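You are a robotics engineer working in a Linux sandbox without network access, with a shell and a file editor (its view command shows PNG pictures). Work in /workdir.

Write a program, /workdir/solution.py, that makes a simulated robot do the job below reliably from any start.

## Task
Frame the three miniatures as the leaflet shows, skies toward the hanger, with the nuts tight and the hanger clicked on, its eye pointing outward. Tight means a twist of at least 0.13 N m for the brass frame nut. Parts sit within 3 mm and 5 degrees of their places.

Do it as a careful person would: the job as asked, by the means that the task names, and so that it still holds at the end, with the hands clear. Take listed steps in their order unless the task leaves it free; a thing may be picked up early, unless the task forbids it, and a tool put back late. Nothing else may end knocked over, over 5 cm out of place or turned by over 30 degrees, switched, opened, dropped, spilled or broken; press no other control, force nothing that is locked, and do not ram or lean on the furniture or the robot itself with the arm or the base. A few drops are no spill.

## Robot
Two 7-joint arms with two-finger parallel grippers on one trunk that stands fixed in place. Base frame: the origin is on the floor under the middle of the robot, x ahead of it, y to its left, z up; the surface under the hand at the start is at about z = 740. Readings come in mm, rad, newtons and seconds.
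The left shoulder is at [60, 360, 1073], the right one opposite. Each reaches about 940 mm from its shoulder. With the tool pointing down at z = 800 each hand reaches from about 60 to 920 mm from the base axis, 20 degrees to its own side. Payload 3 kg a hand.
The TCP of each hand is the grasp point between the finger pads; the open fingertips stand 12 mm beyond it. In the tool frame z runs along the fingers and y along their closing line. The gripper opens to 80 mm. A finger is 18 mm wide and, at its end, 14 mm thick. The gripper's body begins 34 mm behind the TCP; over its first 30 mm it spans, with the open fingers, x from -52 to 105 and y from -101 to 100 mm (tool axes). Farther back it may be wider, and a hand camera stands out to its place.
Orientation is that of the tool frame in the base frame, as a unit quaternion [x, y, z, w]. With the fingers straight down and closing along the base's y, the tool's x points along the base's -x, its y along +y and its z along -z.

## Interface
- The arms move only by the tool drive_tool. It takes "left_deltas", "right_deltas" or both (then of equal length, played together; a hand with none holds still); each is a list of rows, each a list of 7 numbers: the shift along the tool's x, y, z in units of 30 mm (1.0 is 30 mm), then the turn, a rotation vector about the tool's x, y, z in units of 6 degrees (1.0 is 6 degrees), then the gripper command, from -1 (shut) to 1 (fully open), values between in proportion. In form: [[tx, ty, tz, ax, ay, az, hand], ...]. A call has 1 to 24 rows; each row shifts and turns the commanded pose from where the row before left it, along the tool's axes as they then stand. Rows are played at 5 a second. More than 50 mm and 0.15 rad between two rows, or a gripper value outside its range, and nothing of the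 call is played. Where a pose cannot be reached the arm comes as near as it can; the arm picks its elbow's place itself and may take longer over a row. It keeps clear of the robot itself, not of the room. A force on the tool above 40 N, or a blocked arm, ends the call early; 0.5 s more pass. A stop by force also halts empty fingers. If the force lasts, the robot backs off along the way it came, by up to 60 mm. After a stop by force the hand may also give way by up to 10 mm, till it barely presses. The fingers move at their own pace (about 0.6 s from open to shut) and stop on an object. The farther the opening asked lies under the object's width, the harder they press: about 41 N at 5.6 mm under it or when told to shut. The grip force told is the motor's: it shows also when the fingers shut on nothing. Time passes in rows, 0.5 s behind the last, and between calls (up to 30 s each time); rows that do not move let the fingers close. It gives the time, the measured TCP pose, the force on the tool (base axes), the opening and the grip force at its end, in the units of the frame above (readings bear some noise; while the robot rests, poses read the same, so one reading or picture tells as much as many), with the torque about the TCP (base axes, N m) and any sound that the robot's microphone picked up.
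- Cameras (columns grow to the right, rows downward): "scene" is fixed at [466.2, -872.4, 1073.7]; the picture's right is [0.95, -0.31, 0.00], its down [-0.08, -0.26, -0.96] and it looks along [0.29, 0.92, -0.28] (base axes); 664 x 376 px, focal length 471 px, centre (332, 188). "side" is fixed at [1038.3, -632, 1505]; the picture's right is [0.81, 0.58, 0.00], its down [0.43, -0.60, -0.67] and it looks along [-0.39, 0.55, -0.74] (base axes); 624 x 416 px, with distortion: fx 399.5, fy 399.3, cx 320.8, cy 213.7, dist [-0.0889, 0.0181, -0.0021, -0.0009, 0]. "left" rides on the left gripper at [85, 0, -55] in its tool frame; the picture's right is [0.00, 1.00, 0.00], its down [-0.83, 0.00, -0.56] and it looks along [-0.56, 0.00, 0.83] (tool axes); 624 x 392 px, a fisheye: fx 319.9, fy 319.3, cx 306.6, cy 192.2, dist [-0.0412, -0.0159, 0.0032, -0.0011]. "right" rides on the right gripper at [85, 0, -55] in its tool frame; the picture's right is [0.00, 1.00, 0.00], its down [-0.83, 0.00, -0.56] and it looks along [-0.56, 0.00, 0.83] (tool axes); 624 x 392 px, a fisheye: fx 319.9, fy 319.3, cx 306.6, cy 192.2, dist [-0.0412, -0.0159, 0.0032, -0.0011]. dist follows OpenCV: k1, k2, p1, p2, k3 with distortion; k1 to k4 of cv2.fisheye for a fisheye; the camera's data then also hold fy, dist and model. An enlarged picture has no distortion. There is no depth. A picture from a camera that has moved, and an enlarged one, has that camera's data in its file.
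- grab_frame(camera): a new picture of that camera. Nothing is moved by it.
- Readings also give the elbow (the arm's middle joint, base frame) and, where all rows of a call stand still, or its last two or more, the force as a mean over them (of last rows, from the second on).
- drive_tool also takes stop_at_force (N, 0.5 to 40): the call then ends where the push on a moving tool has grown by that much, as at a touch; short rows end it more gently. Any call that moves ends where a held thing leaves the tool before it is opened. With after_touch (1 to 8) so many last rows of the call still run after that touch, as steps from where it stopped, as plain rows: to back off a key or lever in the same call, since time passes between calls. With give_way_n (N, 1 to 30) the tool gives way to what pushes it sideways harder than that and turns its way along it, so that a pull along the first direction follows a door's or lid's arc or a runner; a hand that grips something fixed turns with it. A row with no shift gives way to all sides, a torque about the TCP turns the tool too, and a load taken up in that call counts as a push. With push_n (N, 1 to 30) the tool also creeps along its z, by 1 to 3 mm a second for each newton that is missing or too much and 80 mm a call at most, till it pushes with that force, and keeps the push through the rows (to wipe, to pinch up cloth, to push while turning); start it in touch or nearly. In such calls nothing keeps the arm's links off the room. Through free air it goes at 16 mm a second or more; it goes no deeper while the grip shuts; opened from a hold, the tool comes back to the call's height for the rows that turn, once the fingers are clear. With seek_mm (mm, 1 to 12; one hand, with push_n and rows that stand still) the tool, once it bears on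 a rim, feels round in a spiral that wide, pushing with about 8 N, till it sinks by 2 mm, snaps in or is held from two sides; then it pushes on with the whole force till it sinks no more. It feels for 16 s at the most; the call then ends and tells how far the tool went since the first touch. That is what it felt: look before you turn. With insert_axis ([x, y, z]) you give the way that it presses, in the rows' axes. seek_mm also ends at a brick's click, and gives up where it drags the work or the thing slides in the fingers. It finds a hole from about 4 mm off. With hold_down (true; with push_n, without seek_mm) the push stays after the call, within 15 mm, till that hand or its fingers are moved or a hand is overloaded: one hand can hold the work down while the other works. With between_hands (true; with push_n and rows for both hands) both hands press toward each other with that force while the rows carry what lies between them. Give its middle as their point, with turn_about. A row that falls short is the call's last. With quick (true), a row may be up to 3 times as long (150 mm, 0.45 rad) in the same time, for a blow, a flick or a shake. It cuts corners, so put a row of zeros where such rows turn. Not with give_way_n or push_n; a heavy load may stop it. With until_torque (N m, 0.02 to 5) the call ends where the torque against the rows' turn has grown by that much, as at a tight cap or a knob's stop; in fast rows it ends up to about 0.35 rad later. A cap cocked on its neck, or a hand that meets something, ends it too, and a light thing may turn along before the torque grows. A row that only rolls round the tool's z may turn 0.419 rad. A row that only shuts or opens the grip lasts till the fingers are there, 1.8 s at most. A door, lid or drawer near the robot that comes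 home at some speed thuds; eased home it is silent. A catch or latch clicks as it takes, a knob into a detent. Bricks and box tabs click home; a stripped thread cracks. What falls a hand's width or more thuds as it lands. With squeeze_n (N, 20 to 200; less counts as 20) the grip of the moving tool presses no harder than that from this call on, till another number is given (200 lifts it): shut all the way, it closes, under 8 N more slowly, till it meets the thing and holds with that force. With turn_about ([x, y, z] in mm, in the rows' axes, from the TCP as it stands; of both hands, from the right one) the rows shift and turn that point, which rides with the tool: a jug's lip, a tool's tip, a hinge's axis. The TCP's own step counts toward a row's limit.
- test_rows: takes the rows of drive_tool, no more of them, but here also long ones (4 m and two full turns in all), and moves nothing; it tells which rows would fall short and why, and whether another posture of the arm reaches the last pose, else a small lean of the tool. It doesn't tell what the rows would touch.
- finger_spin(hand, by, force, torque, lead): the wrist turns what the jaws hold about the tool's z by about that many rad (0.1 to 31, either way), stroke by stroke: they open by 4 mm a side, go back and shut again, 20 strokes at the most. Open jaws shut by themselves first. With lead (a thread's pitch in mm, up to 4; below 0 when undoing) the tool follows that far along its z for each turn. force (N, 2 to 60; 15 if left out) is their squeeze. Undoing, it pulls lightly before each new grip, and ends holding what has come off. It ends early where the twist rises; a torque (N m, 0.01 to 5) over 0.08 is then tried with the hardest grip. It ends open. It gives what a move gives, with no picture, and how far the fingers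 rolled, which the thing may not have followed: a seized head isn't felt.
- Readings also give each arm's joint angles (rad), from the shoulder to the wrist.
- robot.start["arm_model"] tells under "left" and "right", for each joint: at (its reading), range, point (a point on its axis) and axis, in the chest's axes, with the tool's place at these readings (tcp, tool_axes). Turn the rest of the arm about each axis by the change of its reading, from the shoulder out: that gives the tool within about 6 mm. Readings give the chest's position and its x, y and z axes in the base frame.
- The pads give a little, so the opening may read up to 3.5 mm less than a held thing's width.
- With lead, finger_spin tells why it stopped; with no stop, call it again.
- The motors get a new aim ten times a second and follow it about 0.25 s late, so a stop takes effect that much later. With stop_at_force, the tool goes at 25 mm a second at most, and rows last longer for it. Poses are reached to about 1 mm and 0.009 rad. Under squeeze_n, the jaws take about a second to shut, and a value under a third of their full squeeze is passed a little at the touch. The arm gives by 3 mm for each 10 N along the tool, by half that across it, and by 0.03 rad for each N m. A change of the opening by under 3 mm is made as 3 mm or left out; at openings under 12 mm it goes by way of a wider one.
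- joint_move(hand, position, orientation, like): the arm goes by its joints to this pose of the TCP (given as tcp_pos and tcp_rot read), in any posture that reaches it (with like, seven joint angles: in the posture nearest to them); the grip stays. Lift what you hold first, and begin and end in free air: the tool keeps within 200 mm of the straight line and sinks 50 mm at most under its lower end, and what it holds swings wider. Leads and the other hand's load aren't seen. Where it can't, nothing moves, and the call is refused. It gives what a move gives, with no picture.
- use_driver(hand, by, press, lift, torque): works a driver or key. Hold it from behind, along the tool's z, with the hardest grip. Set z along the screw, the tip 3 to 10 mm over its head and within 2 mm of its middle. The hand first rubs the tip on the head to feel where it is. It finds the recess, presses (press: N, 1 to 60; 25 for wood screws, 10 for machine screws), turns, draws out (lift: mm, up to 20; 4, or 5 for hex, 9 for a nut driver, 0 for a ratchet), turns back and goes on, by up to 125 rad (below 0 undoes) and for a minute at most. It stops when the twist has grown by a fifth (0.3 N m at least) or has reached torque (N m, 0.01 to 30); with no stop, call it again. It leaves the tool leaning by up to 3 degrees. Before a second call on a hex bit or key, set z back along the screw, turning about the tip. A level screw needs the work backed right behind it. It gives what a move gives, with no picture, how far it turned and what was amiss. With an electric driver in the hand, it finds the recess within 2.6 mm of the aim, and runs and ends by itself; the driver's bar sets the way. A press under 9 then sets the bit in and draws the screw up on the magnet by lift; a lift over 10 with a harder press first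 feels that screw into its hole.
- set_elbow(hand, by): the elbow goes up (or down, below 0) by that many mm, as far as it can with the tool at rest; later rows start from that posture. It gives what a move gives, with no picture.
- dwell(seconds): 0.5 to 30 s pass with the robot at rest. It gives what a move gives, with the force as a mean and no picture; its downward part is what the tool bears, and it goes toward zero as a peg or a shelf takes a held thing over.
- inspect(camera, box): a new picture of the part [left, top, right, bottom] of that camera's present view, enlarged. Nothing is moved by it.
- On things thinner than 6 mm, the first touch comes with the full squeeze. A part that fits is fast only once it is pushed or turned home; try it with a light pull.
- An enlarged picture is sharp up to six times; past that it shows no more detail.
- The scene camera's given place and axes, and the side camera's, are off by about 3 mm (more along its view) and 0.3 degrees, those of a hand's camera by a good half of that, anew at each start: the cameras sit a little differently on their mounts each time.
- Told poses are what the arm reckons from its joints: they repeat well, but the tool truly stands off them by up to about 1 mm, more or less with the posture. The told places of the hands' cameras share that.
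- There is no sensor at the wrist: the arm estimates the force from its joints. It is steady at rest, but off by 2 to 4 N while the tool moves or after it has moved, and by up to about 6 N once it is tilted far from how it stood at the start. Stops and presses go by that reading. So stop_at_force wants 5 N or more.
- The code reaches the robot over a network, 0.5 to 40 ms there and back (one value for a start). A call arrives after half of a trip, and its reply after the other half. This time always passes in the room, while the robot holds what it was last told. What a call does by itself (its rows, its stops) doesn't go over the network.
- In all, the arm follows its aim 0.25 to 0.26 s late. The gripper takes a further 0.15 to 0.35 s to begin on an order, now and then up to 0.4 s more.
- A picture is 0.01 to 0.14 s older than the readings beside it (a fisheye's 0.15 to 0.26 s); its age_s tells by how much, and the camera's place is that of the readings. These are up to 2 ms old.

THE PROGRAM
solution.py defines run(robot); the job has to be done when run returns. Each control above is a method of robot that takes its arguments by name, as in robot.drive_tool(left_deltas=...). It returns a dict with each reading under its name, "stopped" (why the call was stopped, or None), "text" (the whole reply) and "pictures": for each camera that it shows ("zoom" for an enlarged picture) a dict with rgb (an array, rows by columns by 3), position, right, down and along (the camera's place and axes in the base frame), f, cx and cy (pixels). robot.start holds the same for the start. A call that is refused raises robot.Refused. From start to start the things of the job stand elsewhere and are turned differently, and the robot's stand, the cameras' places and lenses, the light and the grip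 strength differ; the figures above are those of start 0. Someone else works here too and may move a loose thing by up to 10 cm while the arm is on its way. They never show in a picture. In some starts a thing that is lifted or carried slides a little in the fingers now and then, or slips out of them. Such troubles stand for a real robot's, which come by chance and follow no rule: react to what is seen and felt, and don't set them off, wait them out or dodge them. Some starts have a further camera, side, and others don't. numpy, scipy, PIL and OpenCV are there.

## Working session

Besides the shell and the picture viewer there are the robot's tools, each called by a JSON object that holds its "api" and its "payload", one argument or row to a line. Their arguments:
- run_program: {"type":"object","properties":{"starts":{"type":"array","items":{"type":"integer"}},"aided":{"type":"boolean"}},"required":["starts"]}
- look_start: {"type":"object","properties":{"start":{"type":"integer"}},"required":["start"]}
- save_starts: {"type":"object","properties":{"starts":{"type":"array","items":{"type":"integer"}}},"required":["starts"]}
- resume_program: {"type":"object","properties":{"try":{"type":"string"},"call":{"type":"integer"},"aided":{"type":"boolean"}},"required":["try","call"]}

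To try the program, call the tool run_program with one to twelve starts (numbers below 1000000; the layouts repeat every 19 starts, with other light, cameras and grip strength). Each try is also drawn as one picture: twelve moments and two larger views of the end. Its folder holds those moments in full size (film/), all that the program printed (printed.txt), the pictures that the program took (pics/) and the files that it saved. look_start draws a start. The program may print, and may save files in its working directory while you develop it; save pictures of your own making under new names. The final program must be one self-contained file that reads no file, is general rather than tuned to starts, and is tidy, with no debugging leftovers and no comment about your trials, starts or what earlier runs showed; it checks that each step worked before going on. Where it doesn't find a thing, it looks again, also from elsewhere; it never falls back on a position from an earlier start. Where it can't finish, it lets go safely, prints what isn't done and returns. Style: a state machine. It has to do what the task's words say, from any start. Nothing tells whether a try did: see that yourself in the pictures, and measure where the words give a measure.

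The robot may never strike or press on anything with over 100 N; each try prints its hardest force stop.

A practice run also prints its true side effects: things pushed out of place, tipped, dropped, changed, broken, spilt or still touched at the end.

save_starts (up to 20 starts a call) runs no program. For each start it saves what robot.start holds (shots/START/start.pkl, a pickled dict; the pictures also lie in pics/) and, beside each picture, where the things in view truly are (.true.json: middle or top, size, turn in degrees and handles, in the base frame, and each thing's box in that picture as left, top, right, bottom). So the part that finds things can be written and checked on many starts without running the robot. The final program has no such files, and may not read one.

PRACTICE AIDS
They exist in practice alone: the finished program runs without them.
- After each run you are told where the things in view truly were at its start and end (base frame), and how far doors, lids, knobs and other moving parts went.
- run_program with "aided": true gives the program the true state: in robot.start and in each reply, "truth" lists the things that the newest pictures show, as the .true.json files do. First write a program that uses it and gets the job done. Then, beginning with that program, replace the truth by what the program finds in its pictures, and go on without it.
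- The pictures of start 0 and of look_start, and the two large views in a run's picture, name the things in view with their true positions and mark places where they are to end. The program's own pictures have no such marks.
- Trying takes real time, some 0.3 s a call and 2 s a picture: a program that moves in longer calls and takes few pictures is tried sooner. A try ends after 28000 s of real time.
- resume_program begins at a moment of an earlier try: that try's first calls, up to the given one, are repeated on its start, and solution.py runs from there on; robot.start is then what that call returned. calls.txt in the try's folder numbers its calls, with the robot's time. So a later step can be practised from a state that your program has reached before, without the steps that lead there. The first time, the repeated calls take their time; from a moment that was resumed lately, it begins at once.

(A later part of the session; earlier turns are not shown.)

{"api": "run_program", "payload": {
  "starts": [21,23,6,8,11,12,14,45,51,54],
  "aided": true
}}

```text
start 21: the program ran to its end; ended at 2546 s after 921 calls; force stops 0; side effects: none; picture: runs/019_start21/film.png
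truly, at the start (base frame, mm): frame back middle [835.0, 120.0, 763.0], turned 99.0 degrees; pink dawn miniature middle [715.0, 460.0, 754.0], turned -90.0 degrees; cream spacer middle [602.0, 534.0, 754.0], turned -91.0 degrees; clear pane middle [824.0, 560.0, 753.0], turned -87.0 degrees; blue noon miniature middle [715.0, 372.0, 754.0], turned -90.0 degrees; cream spacer middle [603.0, 460.0, 754.0], turned -90.0 degrees; clear pane middle [825.0, 480.0, 753.0], turned -86.0 degrees; orange dusk miniature middle [715.0, 548.0, 754.0], turned -90.0 degrees; cream spacer middle [601.0, 374.0, 754.0], turned -90.0 degrees; clear pane middle [826.0, 361.0, 753.0], turned -94.0 degrees; short frame bar middle [775.0, -61.0, 748.0], turned -90.0 degrees; short frame bar middle [797.0, -130.0, 748.0], turned -87.0 degrees; short frame bar middle [686.0, -336.0, 748.0], turned 77.0 degrees; short frame bar middle [848.0, -206.0, 748.0], turned -67.0 degrees; long frame rail middle [562.0, 15.0, 745.0], turned 91.0 degrees; long frame rail middle [636.0, 144.0, 745.0], turned -92.0 degrees
truly, at the end (base frame, mm): frame back middle [678.0, 118.0, 763.0], turned 101.0 degrees; pink dawn miniature middle [708.0, 47.0, 754.0], turned 101.0 degrees; cream spacer middle [708.0, 46.0, 759.0], turned -79.0 degrees; clear pane middle [708.0, 47.0, 762.0], turned -79.0 degrees; blue noon miniature middle [693.0, 121.0, 754.0], turned 101.0 degrees; cream spacer middle [693.0, 121.0, 759.0], turned -79.0 degrees; clear pane middle [693.0, 121.0, 762.0], turned -79.0 degrees; orange dusk miniature middle [678.0, 196.0, 754.0], turned 101.0 degrees; cream spacer middle [678.0, 195.0, 759.0], turned -79.0 degrees; clear pane middle [678.0, 195.0, 762.0], turned -79.0 degrees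; short frame bar middle [670.0, 233.0, 764.0], turned -79.0 degrees; short frame bar middle [715.0, 9.0, 764.0], turned -79.0 degrees; short frame bar middle [685.0, 158.0, 764.0], turned 101.0 degrees; short frame bar middle [700.0, 84.0, 764.0], turned -79.0 degrees; long frame rail middle [642.0, 112.0, 769.0], turned 101.0 degrees; long frame rail middle [742.0, 131.0, 769.0], turned -79.0 degrees
Setback: the nut slipped out of the fingers.
Setback: the pane slipped out of the fingers.
Setback: the fingers landed on something beside the rail.
Setback: the pane is not where it was seen.
Setback: the pane is not where it was seen.
Setback: the fingers landed on something beside the pane.
Setback: there is no room to put the rail down.
Setback: the work makes no headway.
Setback: the pane is not where it was seen.
Setback: the pane is not where it was seen.
Setback: the bar slipped out of the fingers.
Setback: the bar slipped out of the fingers.
Setback: the bar slipped out of the fingers.
Setback: the bar slipped out of the fingers.
Setback: the nut slipped out of the fingers.
Setback: the nut slipped out of the fingers.
Setback: the hanger slipped out of the fingers.
Setback: the hanger is not where it was seen.
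The miniatures are framed, the nuts are tight and the hanger is on.

start 23: the program ran to its end; ended at 2392 s after 834 calls; force stops 1, the hardest at 40 N; side effects: none; picture: runs/019_start23/film.png
truly, at the start (base frame, mm): frame back middle [590.0, 200.0, 763.0], turned -90.0 degrees; pink dawn miniature middle [514.0, 519.0, 754.0], turned -87.0 degrees; cream spacer middle [403.0, 598.0, 754.0], turned -90.0 degrees; clear pane middle [627.0, 598.0, 753.0], turned -90.0 degrees; blue noon miniature middle [515.0, 422.0, 754.0], turned -90.0 degrees; cream spacer middle [398.0, 514.0, 754.0], turned -89.0 degrees; clear pane middle [629.0, 502.0, 753.0], turned -87.0 degrees; orange dusk miniature middle [511.0, 604.0, 754.0], turned -85.0 degrees; cream spacer middle [407.0, 410.0, 754.0], turned -89.0 degrees; clear pane middle [627.0, 413.0, 753.0], turned -89.0 degrees; short frame bar middle [585.0, -7.0, 748.0], turned -117.0 degrees; short frame bar middle [600.0, -78.0, 748.0], turned -91.0 degrees; short frame bar middle [768.0, -94.0, 748.0], turned 112.0 degrees; short frame bar middle [687.0, -166.0, 748.0], turned -91.0 degrees; long frame rail middle [346.0, 224.0, 745.0], turned -90.0 degrees; long frame rail middle [430.0, 215.0, 745.0], turned -90.0 degrees
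truly, at the end (base frame, mm): frame back middle [577.0, 202.0, 763.0], turned -92.0 degrees; pink dawn miniature middle [564.0, 279.0, 754.0], turned -92.0 degrees; cream spacer middle [559.0, 127.0, 759.0], turned -92.0 degrees; clear pane middle [560.0, 127.0, 762.0], turned -92.0 degrees; blue noon miniature middle [562.0, 202.0, 754.0], turned -92.0 degrees; cream spacer middle [562.0, 203.0, 759.0], turned -92.0 degrees; clear pane middle [562.0, 203.0, 762.0], turned -92.0 degrees; orange dusk miniature middle [560.0, 127.0, 754.0], turned -92.0 degrees; cream spacer middle [564.0, 279.0, 759.0], turned -92.0 degrees; clear pane middle [564.0, 279.0, 762.0], turned -92.0 degrees; short frame bar middle [565.0, 316.0, 764.0], turned -92.0 degrees; short frame bar middle [562.0, 241.0, 764.0], turned -92.0 degrees; short frame bar middle [561.0, 165.0, 764.0], turned 88.0 degrees; short frame bar middle [559.0, 89.0, 764.0], turned -92.0 degrees; long frame rail middle [613.0, 201.0, 769.0], turned -92.0 degrees; long frame rail middle [511.0, 204.0, 769.0], turned -91.0 degrees
Setback: the orange miniature slipped out of the fingers.
Setback: the pane slipped out of the fingers.
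Setback: the bar slipped out of the fingers.
Setback: the bar is not where it was seen.
Setback: the bar slipped out of the fingers.
Setback: the rail slipped out of the fingers.
Setback: the nut slipped out of the fingers.
Setback: the nut slipped out of the fingers.
Setback: the nut slipped out of the fingers.
Setback: the nut slipped out of the fingers.
Setback: the hanger slipped out of the fingers.
Setback: no hand can get at the hanger.
Setback: no hand can get at the hanger.
Setback: no hand can get at the hanger.
Setback: no hand can get at the hanger.
Setback: no hand can get at the hanger.
solution.py:777: RuntimeWarning: overflow encountered in square
  maps = [np.exp(-0.5 * (distance / np.float32(blur * scale)) ** 2) for distance in distances]
Setback: no hand can get at the hanger.
Setback: the left arm fell short of its goal (stopped in row 13 (left hand): the force on the tool passed its limit at 40 N (the readings are from after the stop); the commanded pose is now the measured one).
Setback: the work makes no headway.
Setback: the right arm fell short of its goal (out of reach).
Setback: the right arm fell short of its goal (out of reach).
Setback: the right arm fell short of its goal (out of reach).
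Setback: the right arm fell short of its goal (out of reach).
Setback: the right arm fell short of its goal (out of reach).
Could not park: the right arm fell short of its goal (out of reach).
Not done: hanger

start 6: the program ran to its end; ended at 1765 s after 525 calls; force stops 0; side effects: none; picture: runs/019_start6/film.png
truly, at the start (base frame, mm): frame back middle [740.0, 150.0, 763.0], turned -90.0 degrees; pink dawn miniature middle [667.0, 476.0, 754.0], turned -89.0 degrees; cream spacer middle [554.0, 546.0, 754.0], turned -93.0 degrees; clear pane middle [780.0, 551.0, 753.0], turned -92.0 degrees; blue noon miniature middle [665.0, 372.0, 754.0], turned -90.0 degrees; cream spacer middle [553.0, 460.0, 754.0], turned -90.0 degrees; clear pane middle [783.0, 468.0, 753.0], turned -90.0 degrees; orange dusk miniature middle [669.0, 560.0, 754.0], turned -91.0 degrees; cream spacer middle [553.0, 360.0, 754.0], turned -94.0 degrees; clear pane middle [775.0, 377.0, 753.0], turned -89.0 degrees; short frame bar middle [759.0, -206.0, 748.0], turned 4.0 degrees; short frame bar middle [868.0, -34.0, 748.0], turned -86.0 degrees; short frame bar middle [658.0, -114.0, 748.0], turned 86.0 degrees; short frame bar middle [604.0, -293.0, 748.0], turned -60.0 degrees; long frame rail middle [505.0, 115.0, 745.0], turned -86.0 degrees; long frame rail middle [572.0, 157.0, 745.0], turned -93.0 degrees
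truly, at the end (base frame, mm): frame back middle [740.0, 150.0, 763.0], turned -90.0 degrees; pink dawn miniature middle [726.0, 226.0, 754.0], turned -90.0 degrees; cream spacer middle [726.0, 74.0, 759.0], turned -90.0 degrees; clear pane middle [724.0, 227.0, 762.0], turned -90.0 degrees; blue noon miniature middle [725.0, 150.0, 754.0], turned -90.0 degrees; cream spacer middle [725.0, 150.0, 759.0], turned -90.0 degrees; clear pane middle [783.0, 468.0, 753.0], turned -90.0 degrees; orange dusk miniature middle [726.0, 73.0, 754.0], turned -90.0 degrees; cream spacer middle [726.0, 227.0, 759.0], turned -90.0 degrees; clear pane middle [731.0, 181.0, 765.0], turned -89.0 degrees; short frame bar middle [759.0, -206.0, 748.0], turned 4.0 degrees; short frame bar middle [868.0, -34.0, 748.0], turned -86.0 degrees; short frame bar middle [658.0, -114.0, 748.0], turned 86.0 degrees; short frame bar middle [604.0, -293.0, 748.0], turned -60.0 degrees; long frame rail middle [505.0, 115.0, 745.0], turned -86.0 degrees; long frame rail middle [573.0, 156.0, 745.0], turned -93.0 degrees
Setback: the pink miniature slipped out of the fingers.
Setback: the blue miniature slipped out of the fingers.
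Setback: the orange miniature slipped out of the fingers.
Setback: the spacer slipped out of the fingers.
Setback: the spacer slipped out of the fingers.
Setback: the fingers landed on something beside the spacer.
Setback: the spacer slipped out of the fingers.
Setback: the spacer slipped out of the fingers.
Setback: the pane is not where it was seen.
Setback: the pane is not where it was seen.
Setback: the pane slipped out of the fingers.
Setback: the pane is not where it was seen.
Setback: the pane is not where it was seen.
Setback: the pane is not where it was seen.
Setback: the pane is not where it was seen.
Setback: the pane is not where it was seen.
Setback: the work makes no headway.
Setback: the pane is not where it was seen.
Setback: the pane is not where it was seen.
Setback: the pane is not where it was seen.
Setback: the pane is not where it was seen.
Setback: the work makes no headway.
Setback: the pane is not where it was seen.
Setback: the pane is not where it was seen.
Not done: pane, pane, bar, bar, bar, bar, rail, rail, nut, nut, nut, nut, hanger

start 8: the program ran to its end; ended at 2187 s after 730 calls; force stops 0; side effects: none; picture: runs/019_start8/film.png
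truly, at the start (base frame, mm): frame back middle [672.0, 203.0, 763.0], turned -89.0 degrees; pink dawn miniature middle [616.0, 500.0, 754.0], turned -88.0 degrees; cream spacer middle [506.0, 584.0, 754.0], turned -87.0 degrees; clear pane middle [727.0, 598.0, 753.0], turned -90.0 degrees; blue noon miniature middle [617.0, 408.0, 754.0], turned -91.0 degrees; cream spacer middle [503.0, 510.0, 754.0], turned -90.0 degrees; clear pane middle [725.0, 514.0, 753.0], turned -90.0 degrees; orange dusk miniature middle [615.0, 598.0, 754.0], turned -90.0 degrees; cream spacer middle [503.0, 422.0, 754.0], turned -90.0 degrees; clear pane middle [727.0, 437.0, 753.0], turned -89.0 degrees; short frame bar middle [727.0, -29.0, 748.0], turned -82.0 degrees; short frame bar middle [740.0, 31.0, 750.0], turned 96.0 degrees; short frame bar middle [482.0, -25.0, 748.0], turned -45.0 degrees; short frame bar middle [687.0, -142.0, 748.0], turned -87.0 degrees; long frame rail middle [448.0, 218.0, 745.0], turned -87.0 degrees; long frame rail middle [522.0, 187.0, 745.0], turned -93.0 degrees
truly, at the end (base frame, mm): frame back middle [664.0, 201.0, 763.0], turned -88.0 degrees; pink dawn miniature middle [647.0, 276.0, 754.0], turned -88.0 degrees; cream spacer middle [652.0, 124.0, 759.0], turned -88.0 degrees; clear pane middle [652.0, 124.0, 762.0], turned -88.0 degrees; blue noon miniature middle [650.0, 200.0, 754.0], turned -88.0 degrees; cream spacer middle [649.0, 200.0, 759.0], turned -88.0 degrees; clear pane middle [649.0, 200.0, 762.0], turned -88.0 degrees; orange dusk miniature middle [651.0, 124.0, 754.0], turned -88.0 degrees; cream spacer middle [647.0, 277.0, 759.0], turned -88.0 degrees; clear pane middle [647.0, 276.0, 762.0], turned -88.0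 degrees; short frame bar middle [653.0, 87.0, 764.0], turned -88.0 degrees; short frame bar middle [646.0, 314.0, 764.0], turned 92.0 degrees; short frame bar middle [648.0, 239.0, 764.0], turned 92.0 degrees; short frame bar middle [650.0, 163.0, 764.0], turned -88.0 degrees; long frame rail middle [701.0, 202.0, 769.0], turned -88.0 degrees; long frame rail middle [599.0, 199.0, 769.0], turned -88.0 degrees
Setback: the blue miniature slipped out of the fingers.
Setback: no hand can get at the blue miniature.
Setback: the fingers landed on something beside the blue miniature.
Setback: the spacer slipped out of the fingers.
Setback: the bar slipped out of the fingers.
Setback: the nut slipped out of the fingers.
Setback: the nut slipped out of the fingers.
Setback: the nut slipped out of the fingers.
Setback: the hanger slipped out of the fingers.
Setback: no hand can get at the hanger.
Setback: no hand can get at the hanger.
Setback: no hand can get at the hanger.
Setback: no hand can get at the hanger.
Setback: the work makes no headway.
Setback: no hand can get at the hanger.
Setback: no hand can get at the hanger.
Setback: no hand can get at the hanger.
Setback: no hand can get at the hanger.
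Setback: no hand can get at the hanger.
Setback: no hand can get at the hanger.
Setback: no hand can get at the hanger.
Setback: the work makes no headway.
Not done: hanger

start 11: the program ran to its end; ended at 1671 s after 607 calls; force stops 1, the hardest at 40 N; side effects: none; picture: runs/019_start11/film.png
truly, at the start (base frame, mm): frame back middle [740.0, 100.0, 763.0], turned -90.0 degrees; pink dawn miniature middle [667.0, 414.0, 754.0], turned -92.0 degrees; cream spacer middle [557.0, 506.0, 754.0], turned -92.0 degrees; clear pane middle [777.0, 498.0, 753.0], turned -90.0 degrees; blue noon miniature middle [663.0, 340.0, 754.0], turned -87.0 degrees; cream spacer middle [553.0, 421.0, 754.0], turned -89.0 degrees; clear pane middle [779.0, 416.0, 753.0], turned -87.0 degrees; orange dusk miniature middle [665.0, 498.0, 754.0], turned -90.0 degrees; cream spacer middle [553.0, 322.0, 754.0], turned -90.0 degrees; clear pane middle [777.0, 322.0, 753.0], turned -90.0 degrees; short frame bar middle [896.0, 105.0, 748.0], turned -179.0 degrees; short frame bar middle [833.0, -126.0, 748.0], turned -25.0 degrees; short frame bar middle [838.0, -278.0, 748.0], turned 113.0 degrees; short frame bar middle [622.0, -315.0, 748.0], turned -70.0 degrees; long frame rail middle [523.0, 94.0, 745.0], turned 87.0 degrees; long frame rail middle [583.0, 100.0, 745.0], turned -92.0 degrees
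truly, at the end (base frame, mm): frame back middle [699.0, 105.0, 763.0], turned -82.0 degrees; pink dawn miniature middle [674.0, 178.0, 754.0], turned -82.0 degrees; cream spacer middle [695.0, 27.0, 759.0], turned -82.0 degrees; clear pane middle [695.0, 28.0, 762.0], turned -82.0 degrees; blue noon miniature middle [684.0, 103.0, 754.0], turned -82.0 degrees; cream spacer middle [684.0, 103.0, 759.0], turned -82.0 degrees; clear pane middle [684.0, 102.0, 762.0], turned -82.0 degrees; orange dusk miniature middle [695.0, 27.0, 754.0], turned -82.0 degrees; cream spacer middle [674.0, 178.0, 759.0], turned -82.0 degrees; clear pane middle [674.0, 178.0, 762.0], turned -82.0 degrees; short frame bar middle [668.0, 215.0, 764.0], turned -82.0 degrees; short frame bar middle [700.0, -9.0, 764.0], turned -82.0 degrees; short frame bar middle [679.0, 140.0, 764.0], turned 98.0 degrees; short frame bar middle [689.0, 66.0, 764.0], turned -82.0 degrees; long frame rail middle [523.0, 94.0, 745.0], turned 87.0 degrees; long frame rail middle [593.0, 100.0, 745.0], turned -86.0 degrees
Setback: the pink miniature slipped out of the fingers.
Setback: the blue miniature slipped out of the fingers.
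Setback: the spacer slipped out of the fingers.
Setback: the fingers landed on something beside the spacer.
Setback: the fingers landed on something beside the spacer.
Setback: the spacer slipped out of the fingers.
Setback: the bar slipped out of the fingers.
Setback: the rail slipped out of the fingers.
Setback: no hand can get at the rail.
Setback: the rail is not where it was seen.
Setback: no hand can get at the rail.
Setback: the work makes no headway.
Setback: the rail is not where it was seen.
Setback: no hand can get at the rail.
Setback: no hand can get at the rail.
Setback: the rail is not where it was seen.
Setback: the work makes no headway.
Setback: the rail is not where it was seen.
Setback: the rail is not where it was seen.
Setback: no hand can get at the rail.
Setback: the work makes no headway.
Not done: rail, rail, nut, nut, nut, nut, hanger

start 12: the program ran to its end; ended at 1150 s after 412 calls; force stops 0; side effects: none; picture: runs/019_start12/film.png
truly, at the start (base frame, mm): frame back middle [740.0, 150.0, 763.0], turned -90.0 degrees; pink dawn miniature middle [662.0, 462.0, 754.0], turned -87.0 degrees; cream spacer middle [553.0, 548.0, 754.0], turned -90.0 degrees; clear pane middle [775.0, 557.0, 753.0], turned -86.0 degrees; blue noon miniature middle [662.0, 381.0, 754.0], turned -90.0 degrees; cream spacer middle [555.0, 467.0, 754.0], turned -89.0 degrees; clear pane middle [777.0, 460.0, 753.0], turned -90.0 degrees; orange dusk miniature middle [665.0, 548.0, 754.0], turned -90.0 degrees; cream spacer middle [558.0, 366.0, 754.0], turned -91.0 degrees; clear pane middle [778.0, 371.0, 753.0], turned -93.0 degrees; short frame bar middle [729.0, -99.0, 748.0], turned -116.0 degrees; short frame bar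 middle [870.0, 161.0, 748.0], turned 0.0 degrees; short frame bar middle [664.0, -181.0, 748.0], turned -92.0 degrees; short frame bar middle [692.0, -300.0, 748.0], turned 10.0 degrees; long frame rail middle [530.0, 152.0, 745.0], turned -90.0 degrees; long frame rail middle [590.0, 145.0, 745.0], turned -90.0 degrees
truly, at the end (base frame, mm): frame back middle [741.0, 157.0, 763.0], turned -90.0 degrees; pink dawn miniature middle [726.0, 233.0, 754.0], turned -90.0 degrees; cream spacer middle [727.0, 81.0, 759.0], turned -90.0 degrees; clear pane middle [738.0, 255.0, 773.0], turned -90.0 degrees; blue noon miniature middle [726.0, 157.0, 754.0], turned -90.0 degrees; cream spacer middle [727.0, 157.0, 759.0], turned -90.0 degrees; clear pane middle [725.0, 157.0, 762.0], turned -90.0 degrees; orange dusk miniature middle [727.0, 81.0, 754.0], turned -90.0 degrees; cream spacer middle [726.0, 233.0, 759.0], turned -90.0 degrees; clear pane middle [726.0, 234.0, 762.0], turned -90.0 degrees; short frame bar middle [729.0, -99.0, 748.0], turned -116.0 degrees; short frame bar middle [870.0, 161.0, 748.0], turned 0.0 degrees; short frame bar middle [664.0, -181.0, 748.0], turned -92.0 degrees; short frame bar middle [692.0, -300.0, 748.0], turned 10.0 degrees; long frame rail middle [530.0, 152.0, 745.0], turned -90.0 degrees; long frame rail middle [590.0, 145.0, 745.0], turned -90.0 degrees
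Setback: the orange miniature slipped out of the fingers.
Setback: the spacer slipped out of the fingers.
Setback: the pane slipped out of the fingers.
Setback: the pane is not where it was seen.
Setback: the pane is not where it was seen.
Setback: the pane is not where it was seen.
Setback: the work makes no headway.
Setback: the pane is not where it was seen.
Setback: the fingers landed on something beside the pane.
Setback: the work makes no headway.
Setback: the pane is not where it was seen.
Setback: the pane is not where it was seen.
Setback: the pane is not where it was seen.
Setback: the work makes no headway.
Setback: the fingers landed on something beside the pane.
Setback: the pane is not where it was seen.
Not done: pane, bar, bar, bar, bar, rail, rail, nut, nut, nut, nut, hanger

start 14: the program ran to its end; ended at 2978 s after 1041 calls; force stops 0; side effects: none; picture: runs/019_start14/film.png
truly, at the start (base frame, mm): frame back middle [740.0, 150.0, 763.0], turned -90.0 degrees; pink dawn miniature middle [670.0, 450.0, 754.0], turned -90.0 degrees; cream spacer middle [549.0, 549.0, 754.0], turned -87.0 degrees; clear pane middle [777.0, 548.0, 753.0], turned -90.0 degrees; blue noon miniature middle [670.0, 373.0, 754.0], turned -89.0 degrees; cream spacer middle [555.0, 457.0, 754.0], turned -93.0 degrees; clear pane middle [777.0, 460.0, 753.0], turned -90.0 degrees; orange dusk miniature middle [665.0, 548.0, 754.0], turned -90.0 degrees; cream spacer middle [553.0, 366.0, 754.0], turned -88.0 degrees; clear pane middle [777.0, 380.0, 753.0], turned -91.0 degrees; short frame bar middle [858.0, -58.0, 748.0], turned -70.0 degrees; short frame bar middle [777.0, -134.0, 748.0], turned -78.0 degrees; short frame bar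 middle [802.0, -230.0, 748.0], turned -46.0 degrees; short frame bar middle [765.0, -373.0, 748.0], turned 97.0 degrees; long frame rail middle [538.0, 114.0, 745.0], turned -91.0 degrees; long frame rail middle [593.0, 134.0, 745.0], turned -88.0 degrees
truly, at the end (base frame, mm): frame back middle [735.0, 150.0, 763.0], turned -90.0 degrees; pink dawn miniature middle [720.0, 225.0, 754.0], turned -90.0 degrees; cream spacer middle [721.0, 73.0, 759.0], turned -90.0 degrees; clear pane middle [720.0, 74.0, 762.0], turned -90.0 degrees; blue noon miniature middle [720.0, 149.0, 754.0], turned -90.0 degrees; cream spacer middle [720.0, 149.0, 759.0], turned -90.0 degrees; clear pane middle [720.0, 149.0, 762.0], turned -90.0 degrees; orange dusk miniature middle [721.0, 74.0, 754.0], turned -90.0 degrees; cream spacer middle [720.0, 225.0, 759.0], turned -90.0 degrees; clear pane middle [720.0, 225.0, 762.0], turned -90.0 degrees; short frame bar middle [720.0, 112.0, 764.0], turned -90.0 degrees; short frame bar middle [720.0, 35.0, 764.0], turned -90.0 degrees; short frame bar middle [720.0, 263.0, 764.0], turned 90.0 degrees; short frame bar middle [720.0, 187.0, 764.0], turned -90.0 degrees; long frame rail middle [770.0, 150.0, 769.0], turned -90.0 degrees; long frame rail middle [669.0, 150.0, 769.0], turned -90.0 degrees
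Setback: the blue miniature slipped out of the fingers.
Setback: no hand can get at the blue miniature.
Setback: no hand can get at the blue miniature.
Setback: the work makes no headway.
Setback: no hand can get at the blue miniature.
Setback: no hand can get at the blue miniature.
Setback: the work makes no headway.
Setback: no hand can get at the blue miniature.
Setback: the work makes no headway.
Setback: the work makes no headway.
Setback: no hand can get at the blue miniature.
Setback: the spacer slipped out of the fingers.
Setback: the rail slipped out of the fingers.
Setback: the nut slipped out of the fingers.
Setback: the nut slipped out of the fingers.
Setback: the hanger slipped out of the fingers.
The miniatures are framed, the nuts are tight and the hanger is on.

start 45: the program ran to its end; ended at 2613 s after 924 calls; force stops 0; side effects: none; picture: runs/019_start45/film.png
truly, at the start (base frame, mm): frame back middle [790.0, 50.0, 763.0], turned -90.0 degrees; pink dawn miniature middle [715.0, 360.0, 754.0], turned -90.0 degrees; cream spacer middle [606.0, 433.0, 754.0], turned -92.0 degrees; clear pane middle [824.0, 435.0, 753.0], turned -92.0 degrees; blue noon miniature middle [715.0, 272.0, 754.0], turned -90.0 degrees; cream spacer middle [601.0, 347.0, 754.0], turned -93.0 degrees; clear pane middle [829.0, 355.0, 753.0], turned -86.0 degrees; orange dusk miniature middle [715.0, 448.0, 754.0], turned -90.0 degrees; cream spacer middle [604.0, 257.0, 754.0], turned -91.0 degrees; clear pane middle [827.0, 272.0, 753.0], turned -90.0 degrees; short frame bar middle [813.0, -171.0, 748.0], turned -85.0 degrees; short frame bar middle [627.0, -417.0, 748.0], turned 87.0 degrees; short frame bar middle [912.0, -248.0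, 748.0], turned -97.0 degrees; short frame bar middle [889.0, -402.0, 748.0], turned -85.0 degrees; long frame rail middle [586.0, 32.0, 745.0], turned -93.0 degrees; long frame rail middle [647.0, 59.0, 745.0], turned -89.0 degrees
truly, at the end (base frame, mm): frame back middle [708.0, 51.0, 763.0], turned -89.0 degrees; pink dawn miniature middle [693.0, 126.0, 754.0], turned -89.0 degrees; cream spacer middle [694.0, -26.0, 759.0], turned -89.0 degrees; clear pane middle [694.0, -26.0, 762.0], turned -90.0 degrees; blue noon miniature middle [693.0, 50.0, 754.0], turned -90.0 degrees; cream spacer middle [693.0, 50.0, 759.0], turned -89.0 degrees; clear pane middle [693.0, 51.0, 762.0], turned -89.0 degrees; orange dusk miniature middle [694.0, -26.0, 754.0], turned -90.0 degrees; cream spacer middle [693.0, 127.0, 759.0], turned -89.0 degrees; clear pane middle [692.0, 126.0, 762.0], turned -89.0 degrees; short frame bar middle [691.0, 164.0, 764.0], turned -89.0 degrees; short frame bar middle [693.0, -63.0, 764.0], turned 91.0 degrees; short frame bar middle [693.0, 12.0, 764.0], turned 90.0 degrees; short frame bar middle [692.0, 88.0, 764.0], turned -89.0 degrees; long frame rail middle [743.0, 51.0, 769.0], turned -89.0 degrees; long frame rail middle [641.0, 50.0, 769.0], turned -89.0 degrees
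Setback: the orange miniature slipped out of the fingers.
Setback: the pane slipped out of the fingers.
Setback: the fingers landed on something beside the pane.
Setback: the fingers landed on something beside the pane.
Setback: the fingers landed on something beside the pane.
Setback: the fingers landed on something beside the pane.
Setback: the work makes no headway.
Setback: no hand can get at the pane.
Setback: the pane is not where it was seen.
Setback: no hand can get at the pane.
Setback: no hand can get at the pane.
Setback: the work makes no headway.
Setback: the bar slipped out of the fingers.
Setback: the bar slipped out of the fingers.
Setback: the bar slipped out of the fingers.
Setback: the nut slipped out of the fingers.
Setback: the nut slipped out of the fingers.
Setback: the fingers landed on something beside the nut.
Setback: the nut slipped out of the fingers.
Setback: the hanger slipped out of the fingers.
The miniatures are framed, the nuts are tight and the hanger is on.

start 51: the program ran to its end; ended at 1310 s after 463 calls; force stops 0; side effects: none; picture: runs/019_start51/film.png
truly, at the start (base frame, mm): frame back middle [640.0, 200.0, 763.0], turned -90.0 degrees; pink dawn miniature middle [565.0, 510.0, 754.0], turned -90.0 degrees; cream spacer middle [453.0, 598.0, 754.0], turned -90.0 degrees; clear pane middle [677.0, 598.0, 753.0], turned -90.0 degrees; blue noon miniature middle [565.0, 422.0, 754.0], turned -90.0 degrees; cream spacer middle [455.0, 511.0, 754.0], turned -89.0 degrees; clear pane middle [677.0, 517.0, 753.0], turned -87.0 degrees; orange dusk miniature middle [565.0, 598.0, 754.0], turned -90.0 degrees; cream spacer middle [453.0, 422.0, 754.0], turned -90.0 degrees; clear pane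 middle [681.0, 443.0, 753.0], turned -91.0 degrees; short frame bar middle [479.0, -14.0, 748.0], turned 70.0 degrees; short frame bar middle [603.0, -77.0, 748.0], turned -90.0 degrees; short frame bar middle [619.0, -161.0, 748.0], turned -85.0 degrees; short frame bar middle [775.0, 38.0, 748.0], turned -12.0 degrees; long frame rail middle [413.0, 190.0, 745.0], turned -86.0 degrees; long frame rail middle [491.0, 220.0, 745.0], turned -93.0 degrees
truly, at the end (base frame, mm): frame back middle [640.0, 200.0, 763.0], turned -90.0 degrees; pink dawn miniature middle [625.0, 276.0, 754.0], turned -90.0 degrees; cream spacer middle [626.0, 123.0, 759.0], turned -90.0 degrees; clear pane middle [625.0, 124.0, 762.0], turned -90.0 degrees; blue noon miniature middle [626.0, 199.0, 754.0], turned -90.0 degrees; cream spacer middle [625.0, 200.0, 759.0], turned 90.0 degrees; clear pane middle [625.0, 200.0, 762.0], turned -90.0 degrees; orange dusk miniature middle [625.0, 124.0, 754.0], turned -90.0 degrees; cream spacer middle [626.0, 277.0, 759.0], turned -90.0 degrees; clear pane middle [625.0, 276.0, 762.0], turned -90.0 degrees; short frame bar middle [549.0, 154.0, 775.0], turned 0.0 degrees; short frame bar middle [603.0, -77.0, 748.0], turned -90.0 degrees; short frame bar middle [619.0, -161.0, 748.0], turned -85.0 degrees; short frame bar middle [775.0, 38.0, 748.0], turned -12.0 degrees; long frame rail middle [413.0, 190.0, 745.0], turned -86.0 degrees; long frame rail middle [491.0, 220.0, 745.0], turned -93.0 degrees
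Setback: the orange miniature slipped out of the fingers.
Setback: the orange miniature slipped out of the fingers.
Setback: the spacer slipped out of the fingers.
Setback: the spacer slipped out of the fingers.
Setback: the pane slipped out of the fingers.
Setback: the bar slipped out of the fingers.
Setback: no hand can get at the bar.
Setback: the bar is not where it was seen.
Setback: the work makes no headway.
Setback: the bar is not where it was seen.
Setback: the bar is not where it was seen.
Setback: no hand can get at the bar.
Setback: the work makes no headway.
Setback: the bar is not where it was seen.
Setback: no hand can get at the bar.
Setback: no hand can get at the bar.
Setback: the work makes no headway.
Setback: no hand can get at the bar.
Setback: no hand can get at the bar.
Not done: bar, bar, bar, bar, rail, rail, nut, nut, nut, nut, hanger

start 54: the program ran to its end; ended at 2635 s after 891 calls; force stops 2, the hardest at 40 N; side effects: none; picture: runs/019_start54/film.png
truly, at the start (base frame, mm): frame back middle [608.0, 91.0, 763.0], turned -84.0 degrees; pink dawn miniature middle [515.0, 410.0, 754.0], turned -90.0 degrees; cream spacer middle [401.0, 504.0, 754.0], turned -86.0 degrees; clear pane middle [630.0, 494.0, 753.0], turned -89.0 degrees; blue noon miniature middle [516.0, 312.0, 754.0], turned -94.0 degrees; cream spacer middle [402.0, 424.0, 754.0], turned -96.0 degrees; clear pane middle [632.0, 411.0, 753.0], turned -90.0 degrees; orange dusk miniature middle [515.0, 498.0, 754.0], turned -90.0 degrees; cream spacer middle [403.0, 322.0, 754.0], turned -90.0 degrees; clear pane middle [627.0, 321.0, 753.0], turned -91.0 degrees; short frame bar middle [623.0, -177.0, 748.0], turned -140.0 degrees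; short frame bar middle [363.0, -214.0, 748.0], turned -13.0 degrees; short frame bar middle [437.0, -288.0, 748.0], turned 171.0 degrees; short frame bar middle [702.0, -279.0, 748.0], turned 102.0 degrees; long frame rail middle [391.0, 119.0, 745.0], turned -92.0 degrees; long frame rail middle [448.0, 96.0, 745.0], turned -90.0 degrees
truly, at the end (base frame, mm): frame back middle [599.0, 73.0, 763.0], turned -87.0 degrees; pink dawn miniature middle [580.0, 147.0, 754.0], turned -87.0 degrees; cream spacer middle [588.0, -4.0, 759.0], turned -87.0 degrees; clear pane middle [588.0, -3.0, 762.0], turned -87.0 degrees; blue noon miniature middle [584.0, 71.0, 754.0], turned -87.0 degrees; cream spacer middle [584.0, 71.0, 759.0], turned -87.0 degrees; clear pane middle [584.0, 72.0, 762.0], turned -87.0 degrees; orange dusk miniature middle [588.0, -4.0, 754.0], turned -87.0 degrees; cream spacer middle [580.0, 147.0, 759.0], turned -87.0 degrees; clear pane middle [580.0, 148.0, 762.0], turned -87.0 degrees; short frame bar middle [590.0, -41.0, 764.0], turned 93.0 degrees; short frame bar middle [577.0, 186.0, 764.0], turned 93.0 degrees; short frame bar middle [582.0, 110.0, 764.0], turned 93.0 degrees; short frame bar middle [586.0, 35.0, 764.0], turned 93.0 degrees; long frame rail middle [635.0, 76.0, 769.0], turned -86.0 degrees; long frame rail middle [533.0, 69.0, 769.0], turned -87.0 degrees
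Setback: the pane slipped out of the fingers.
Setback: the fingers landed on something beside the pane.
Setback: the fingers landed on something beside the pane.
Setback: the pane slipped out of the fingers.
Setback: the fingers did not close on the pane.
Setback: the work makes no headway.
Setback: the pane slipped out of the fingers.
Setback: the bar slipped out of the fingers.
Setback: the bar slipped out of the fingers.
Setback: the bar is not where it was seen.
Setback: the nut slipped out of the fingers.
Setback: the nut slipped out of the fingers.
Setback: the nut slipped out of the fingers.
Setback: the fingers landed on something beside the nut.
Setback: the nut is not where it was seen.
Setback: the work makes no headway.
Setback: no hand can get at the nut.
Setback: the nut slipped out of the fingers.
The miniatures are framed, the nuts are tight and the hanger is on.
```

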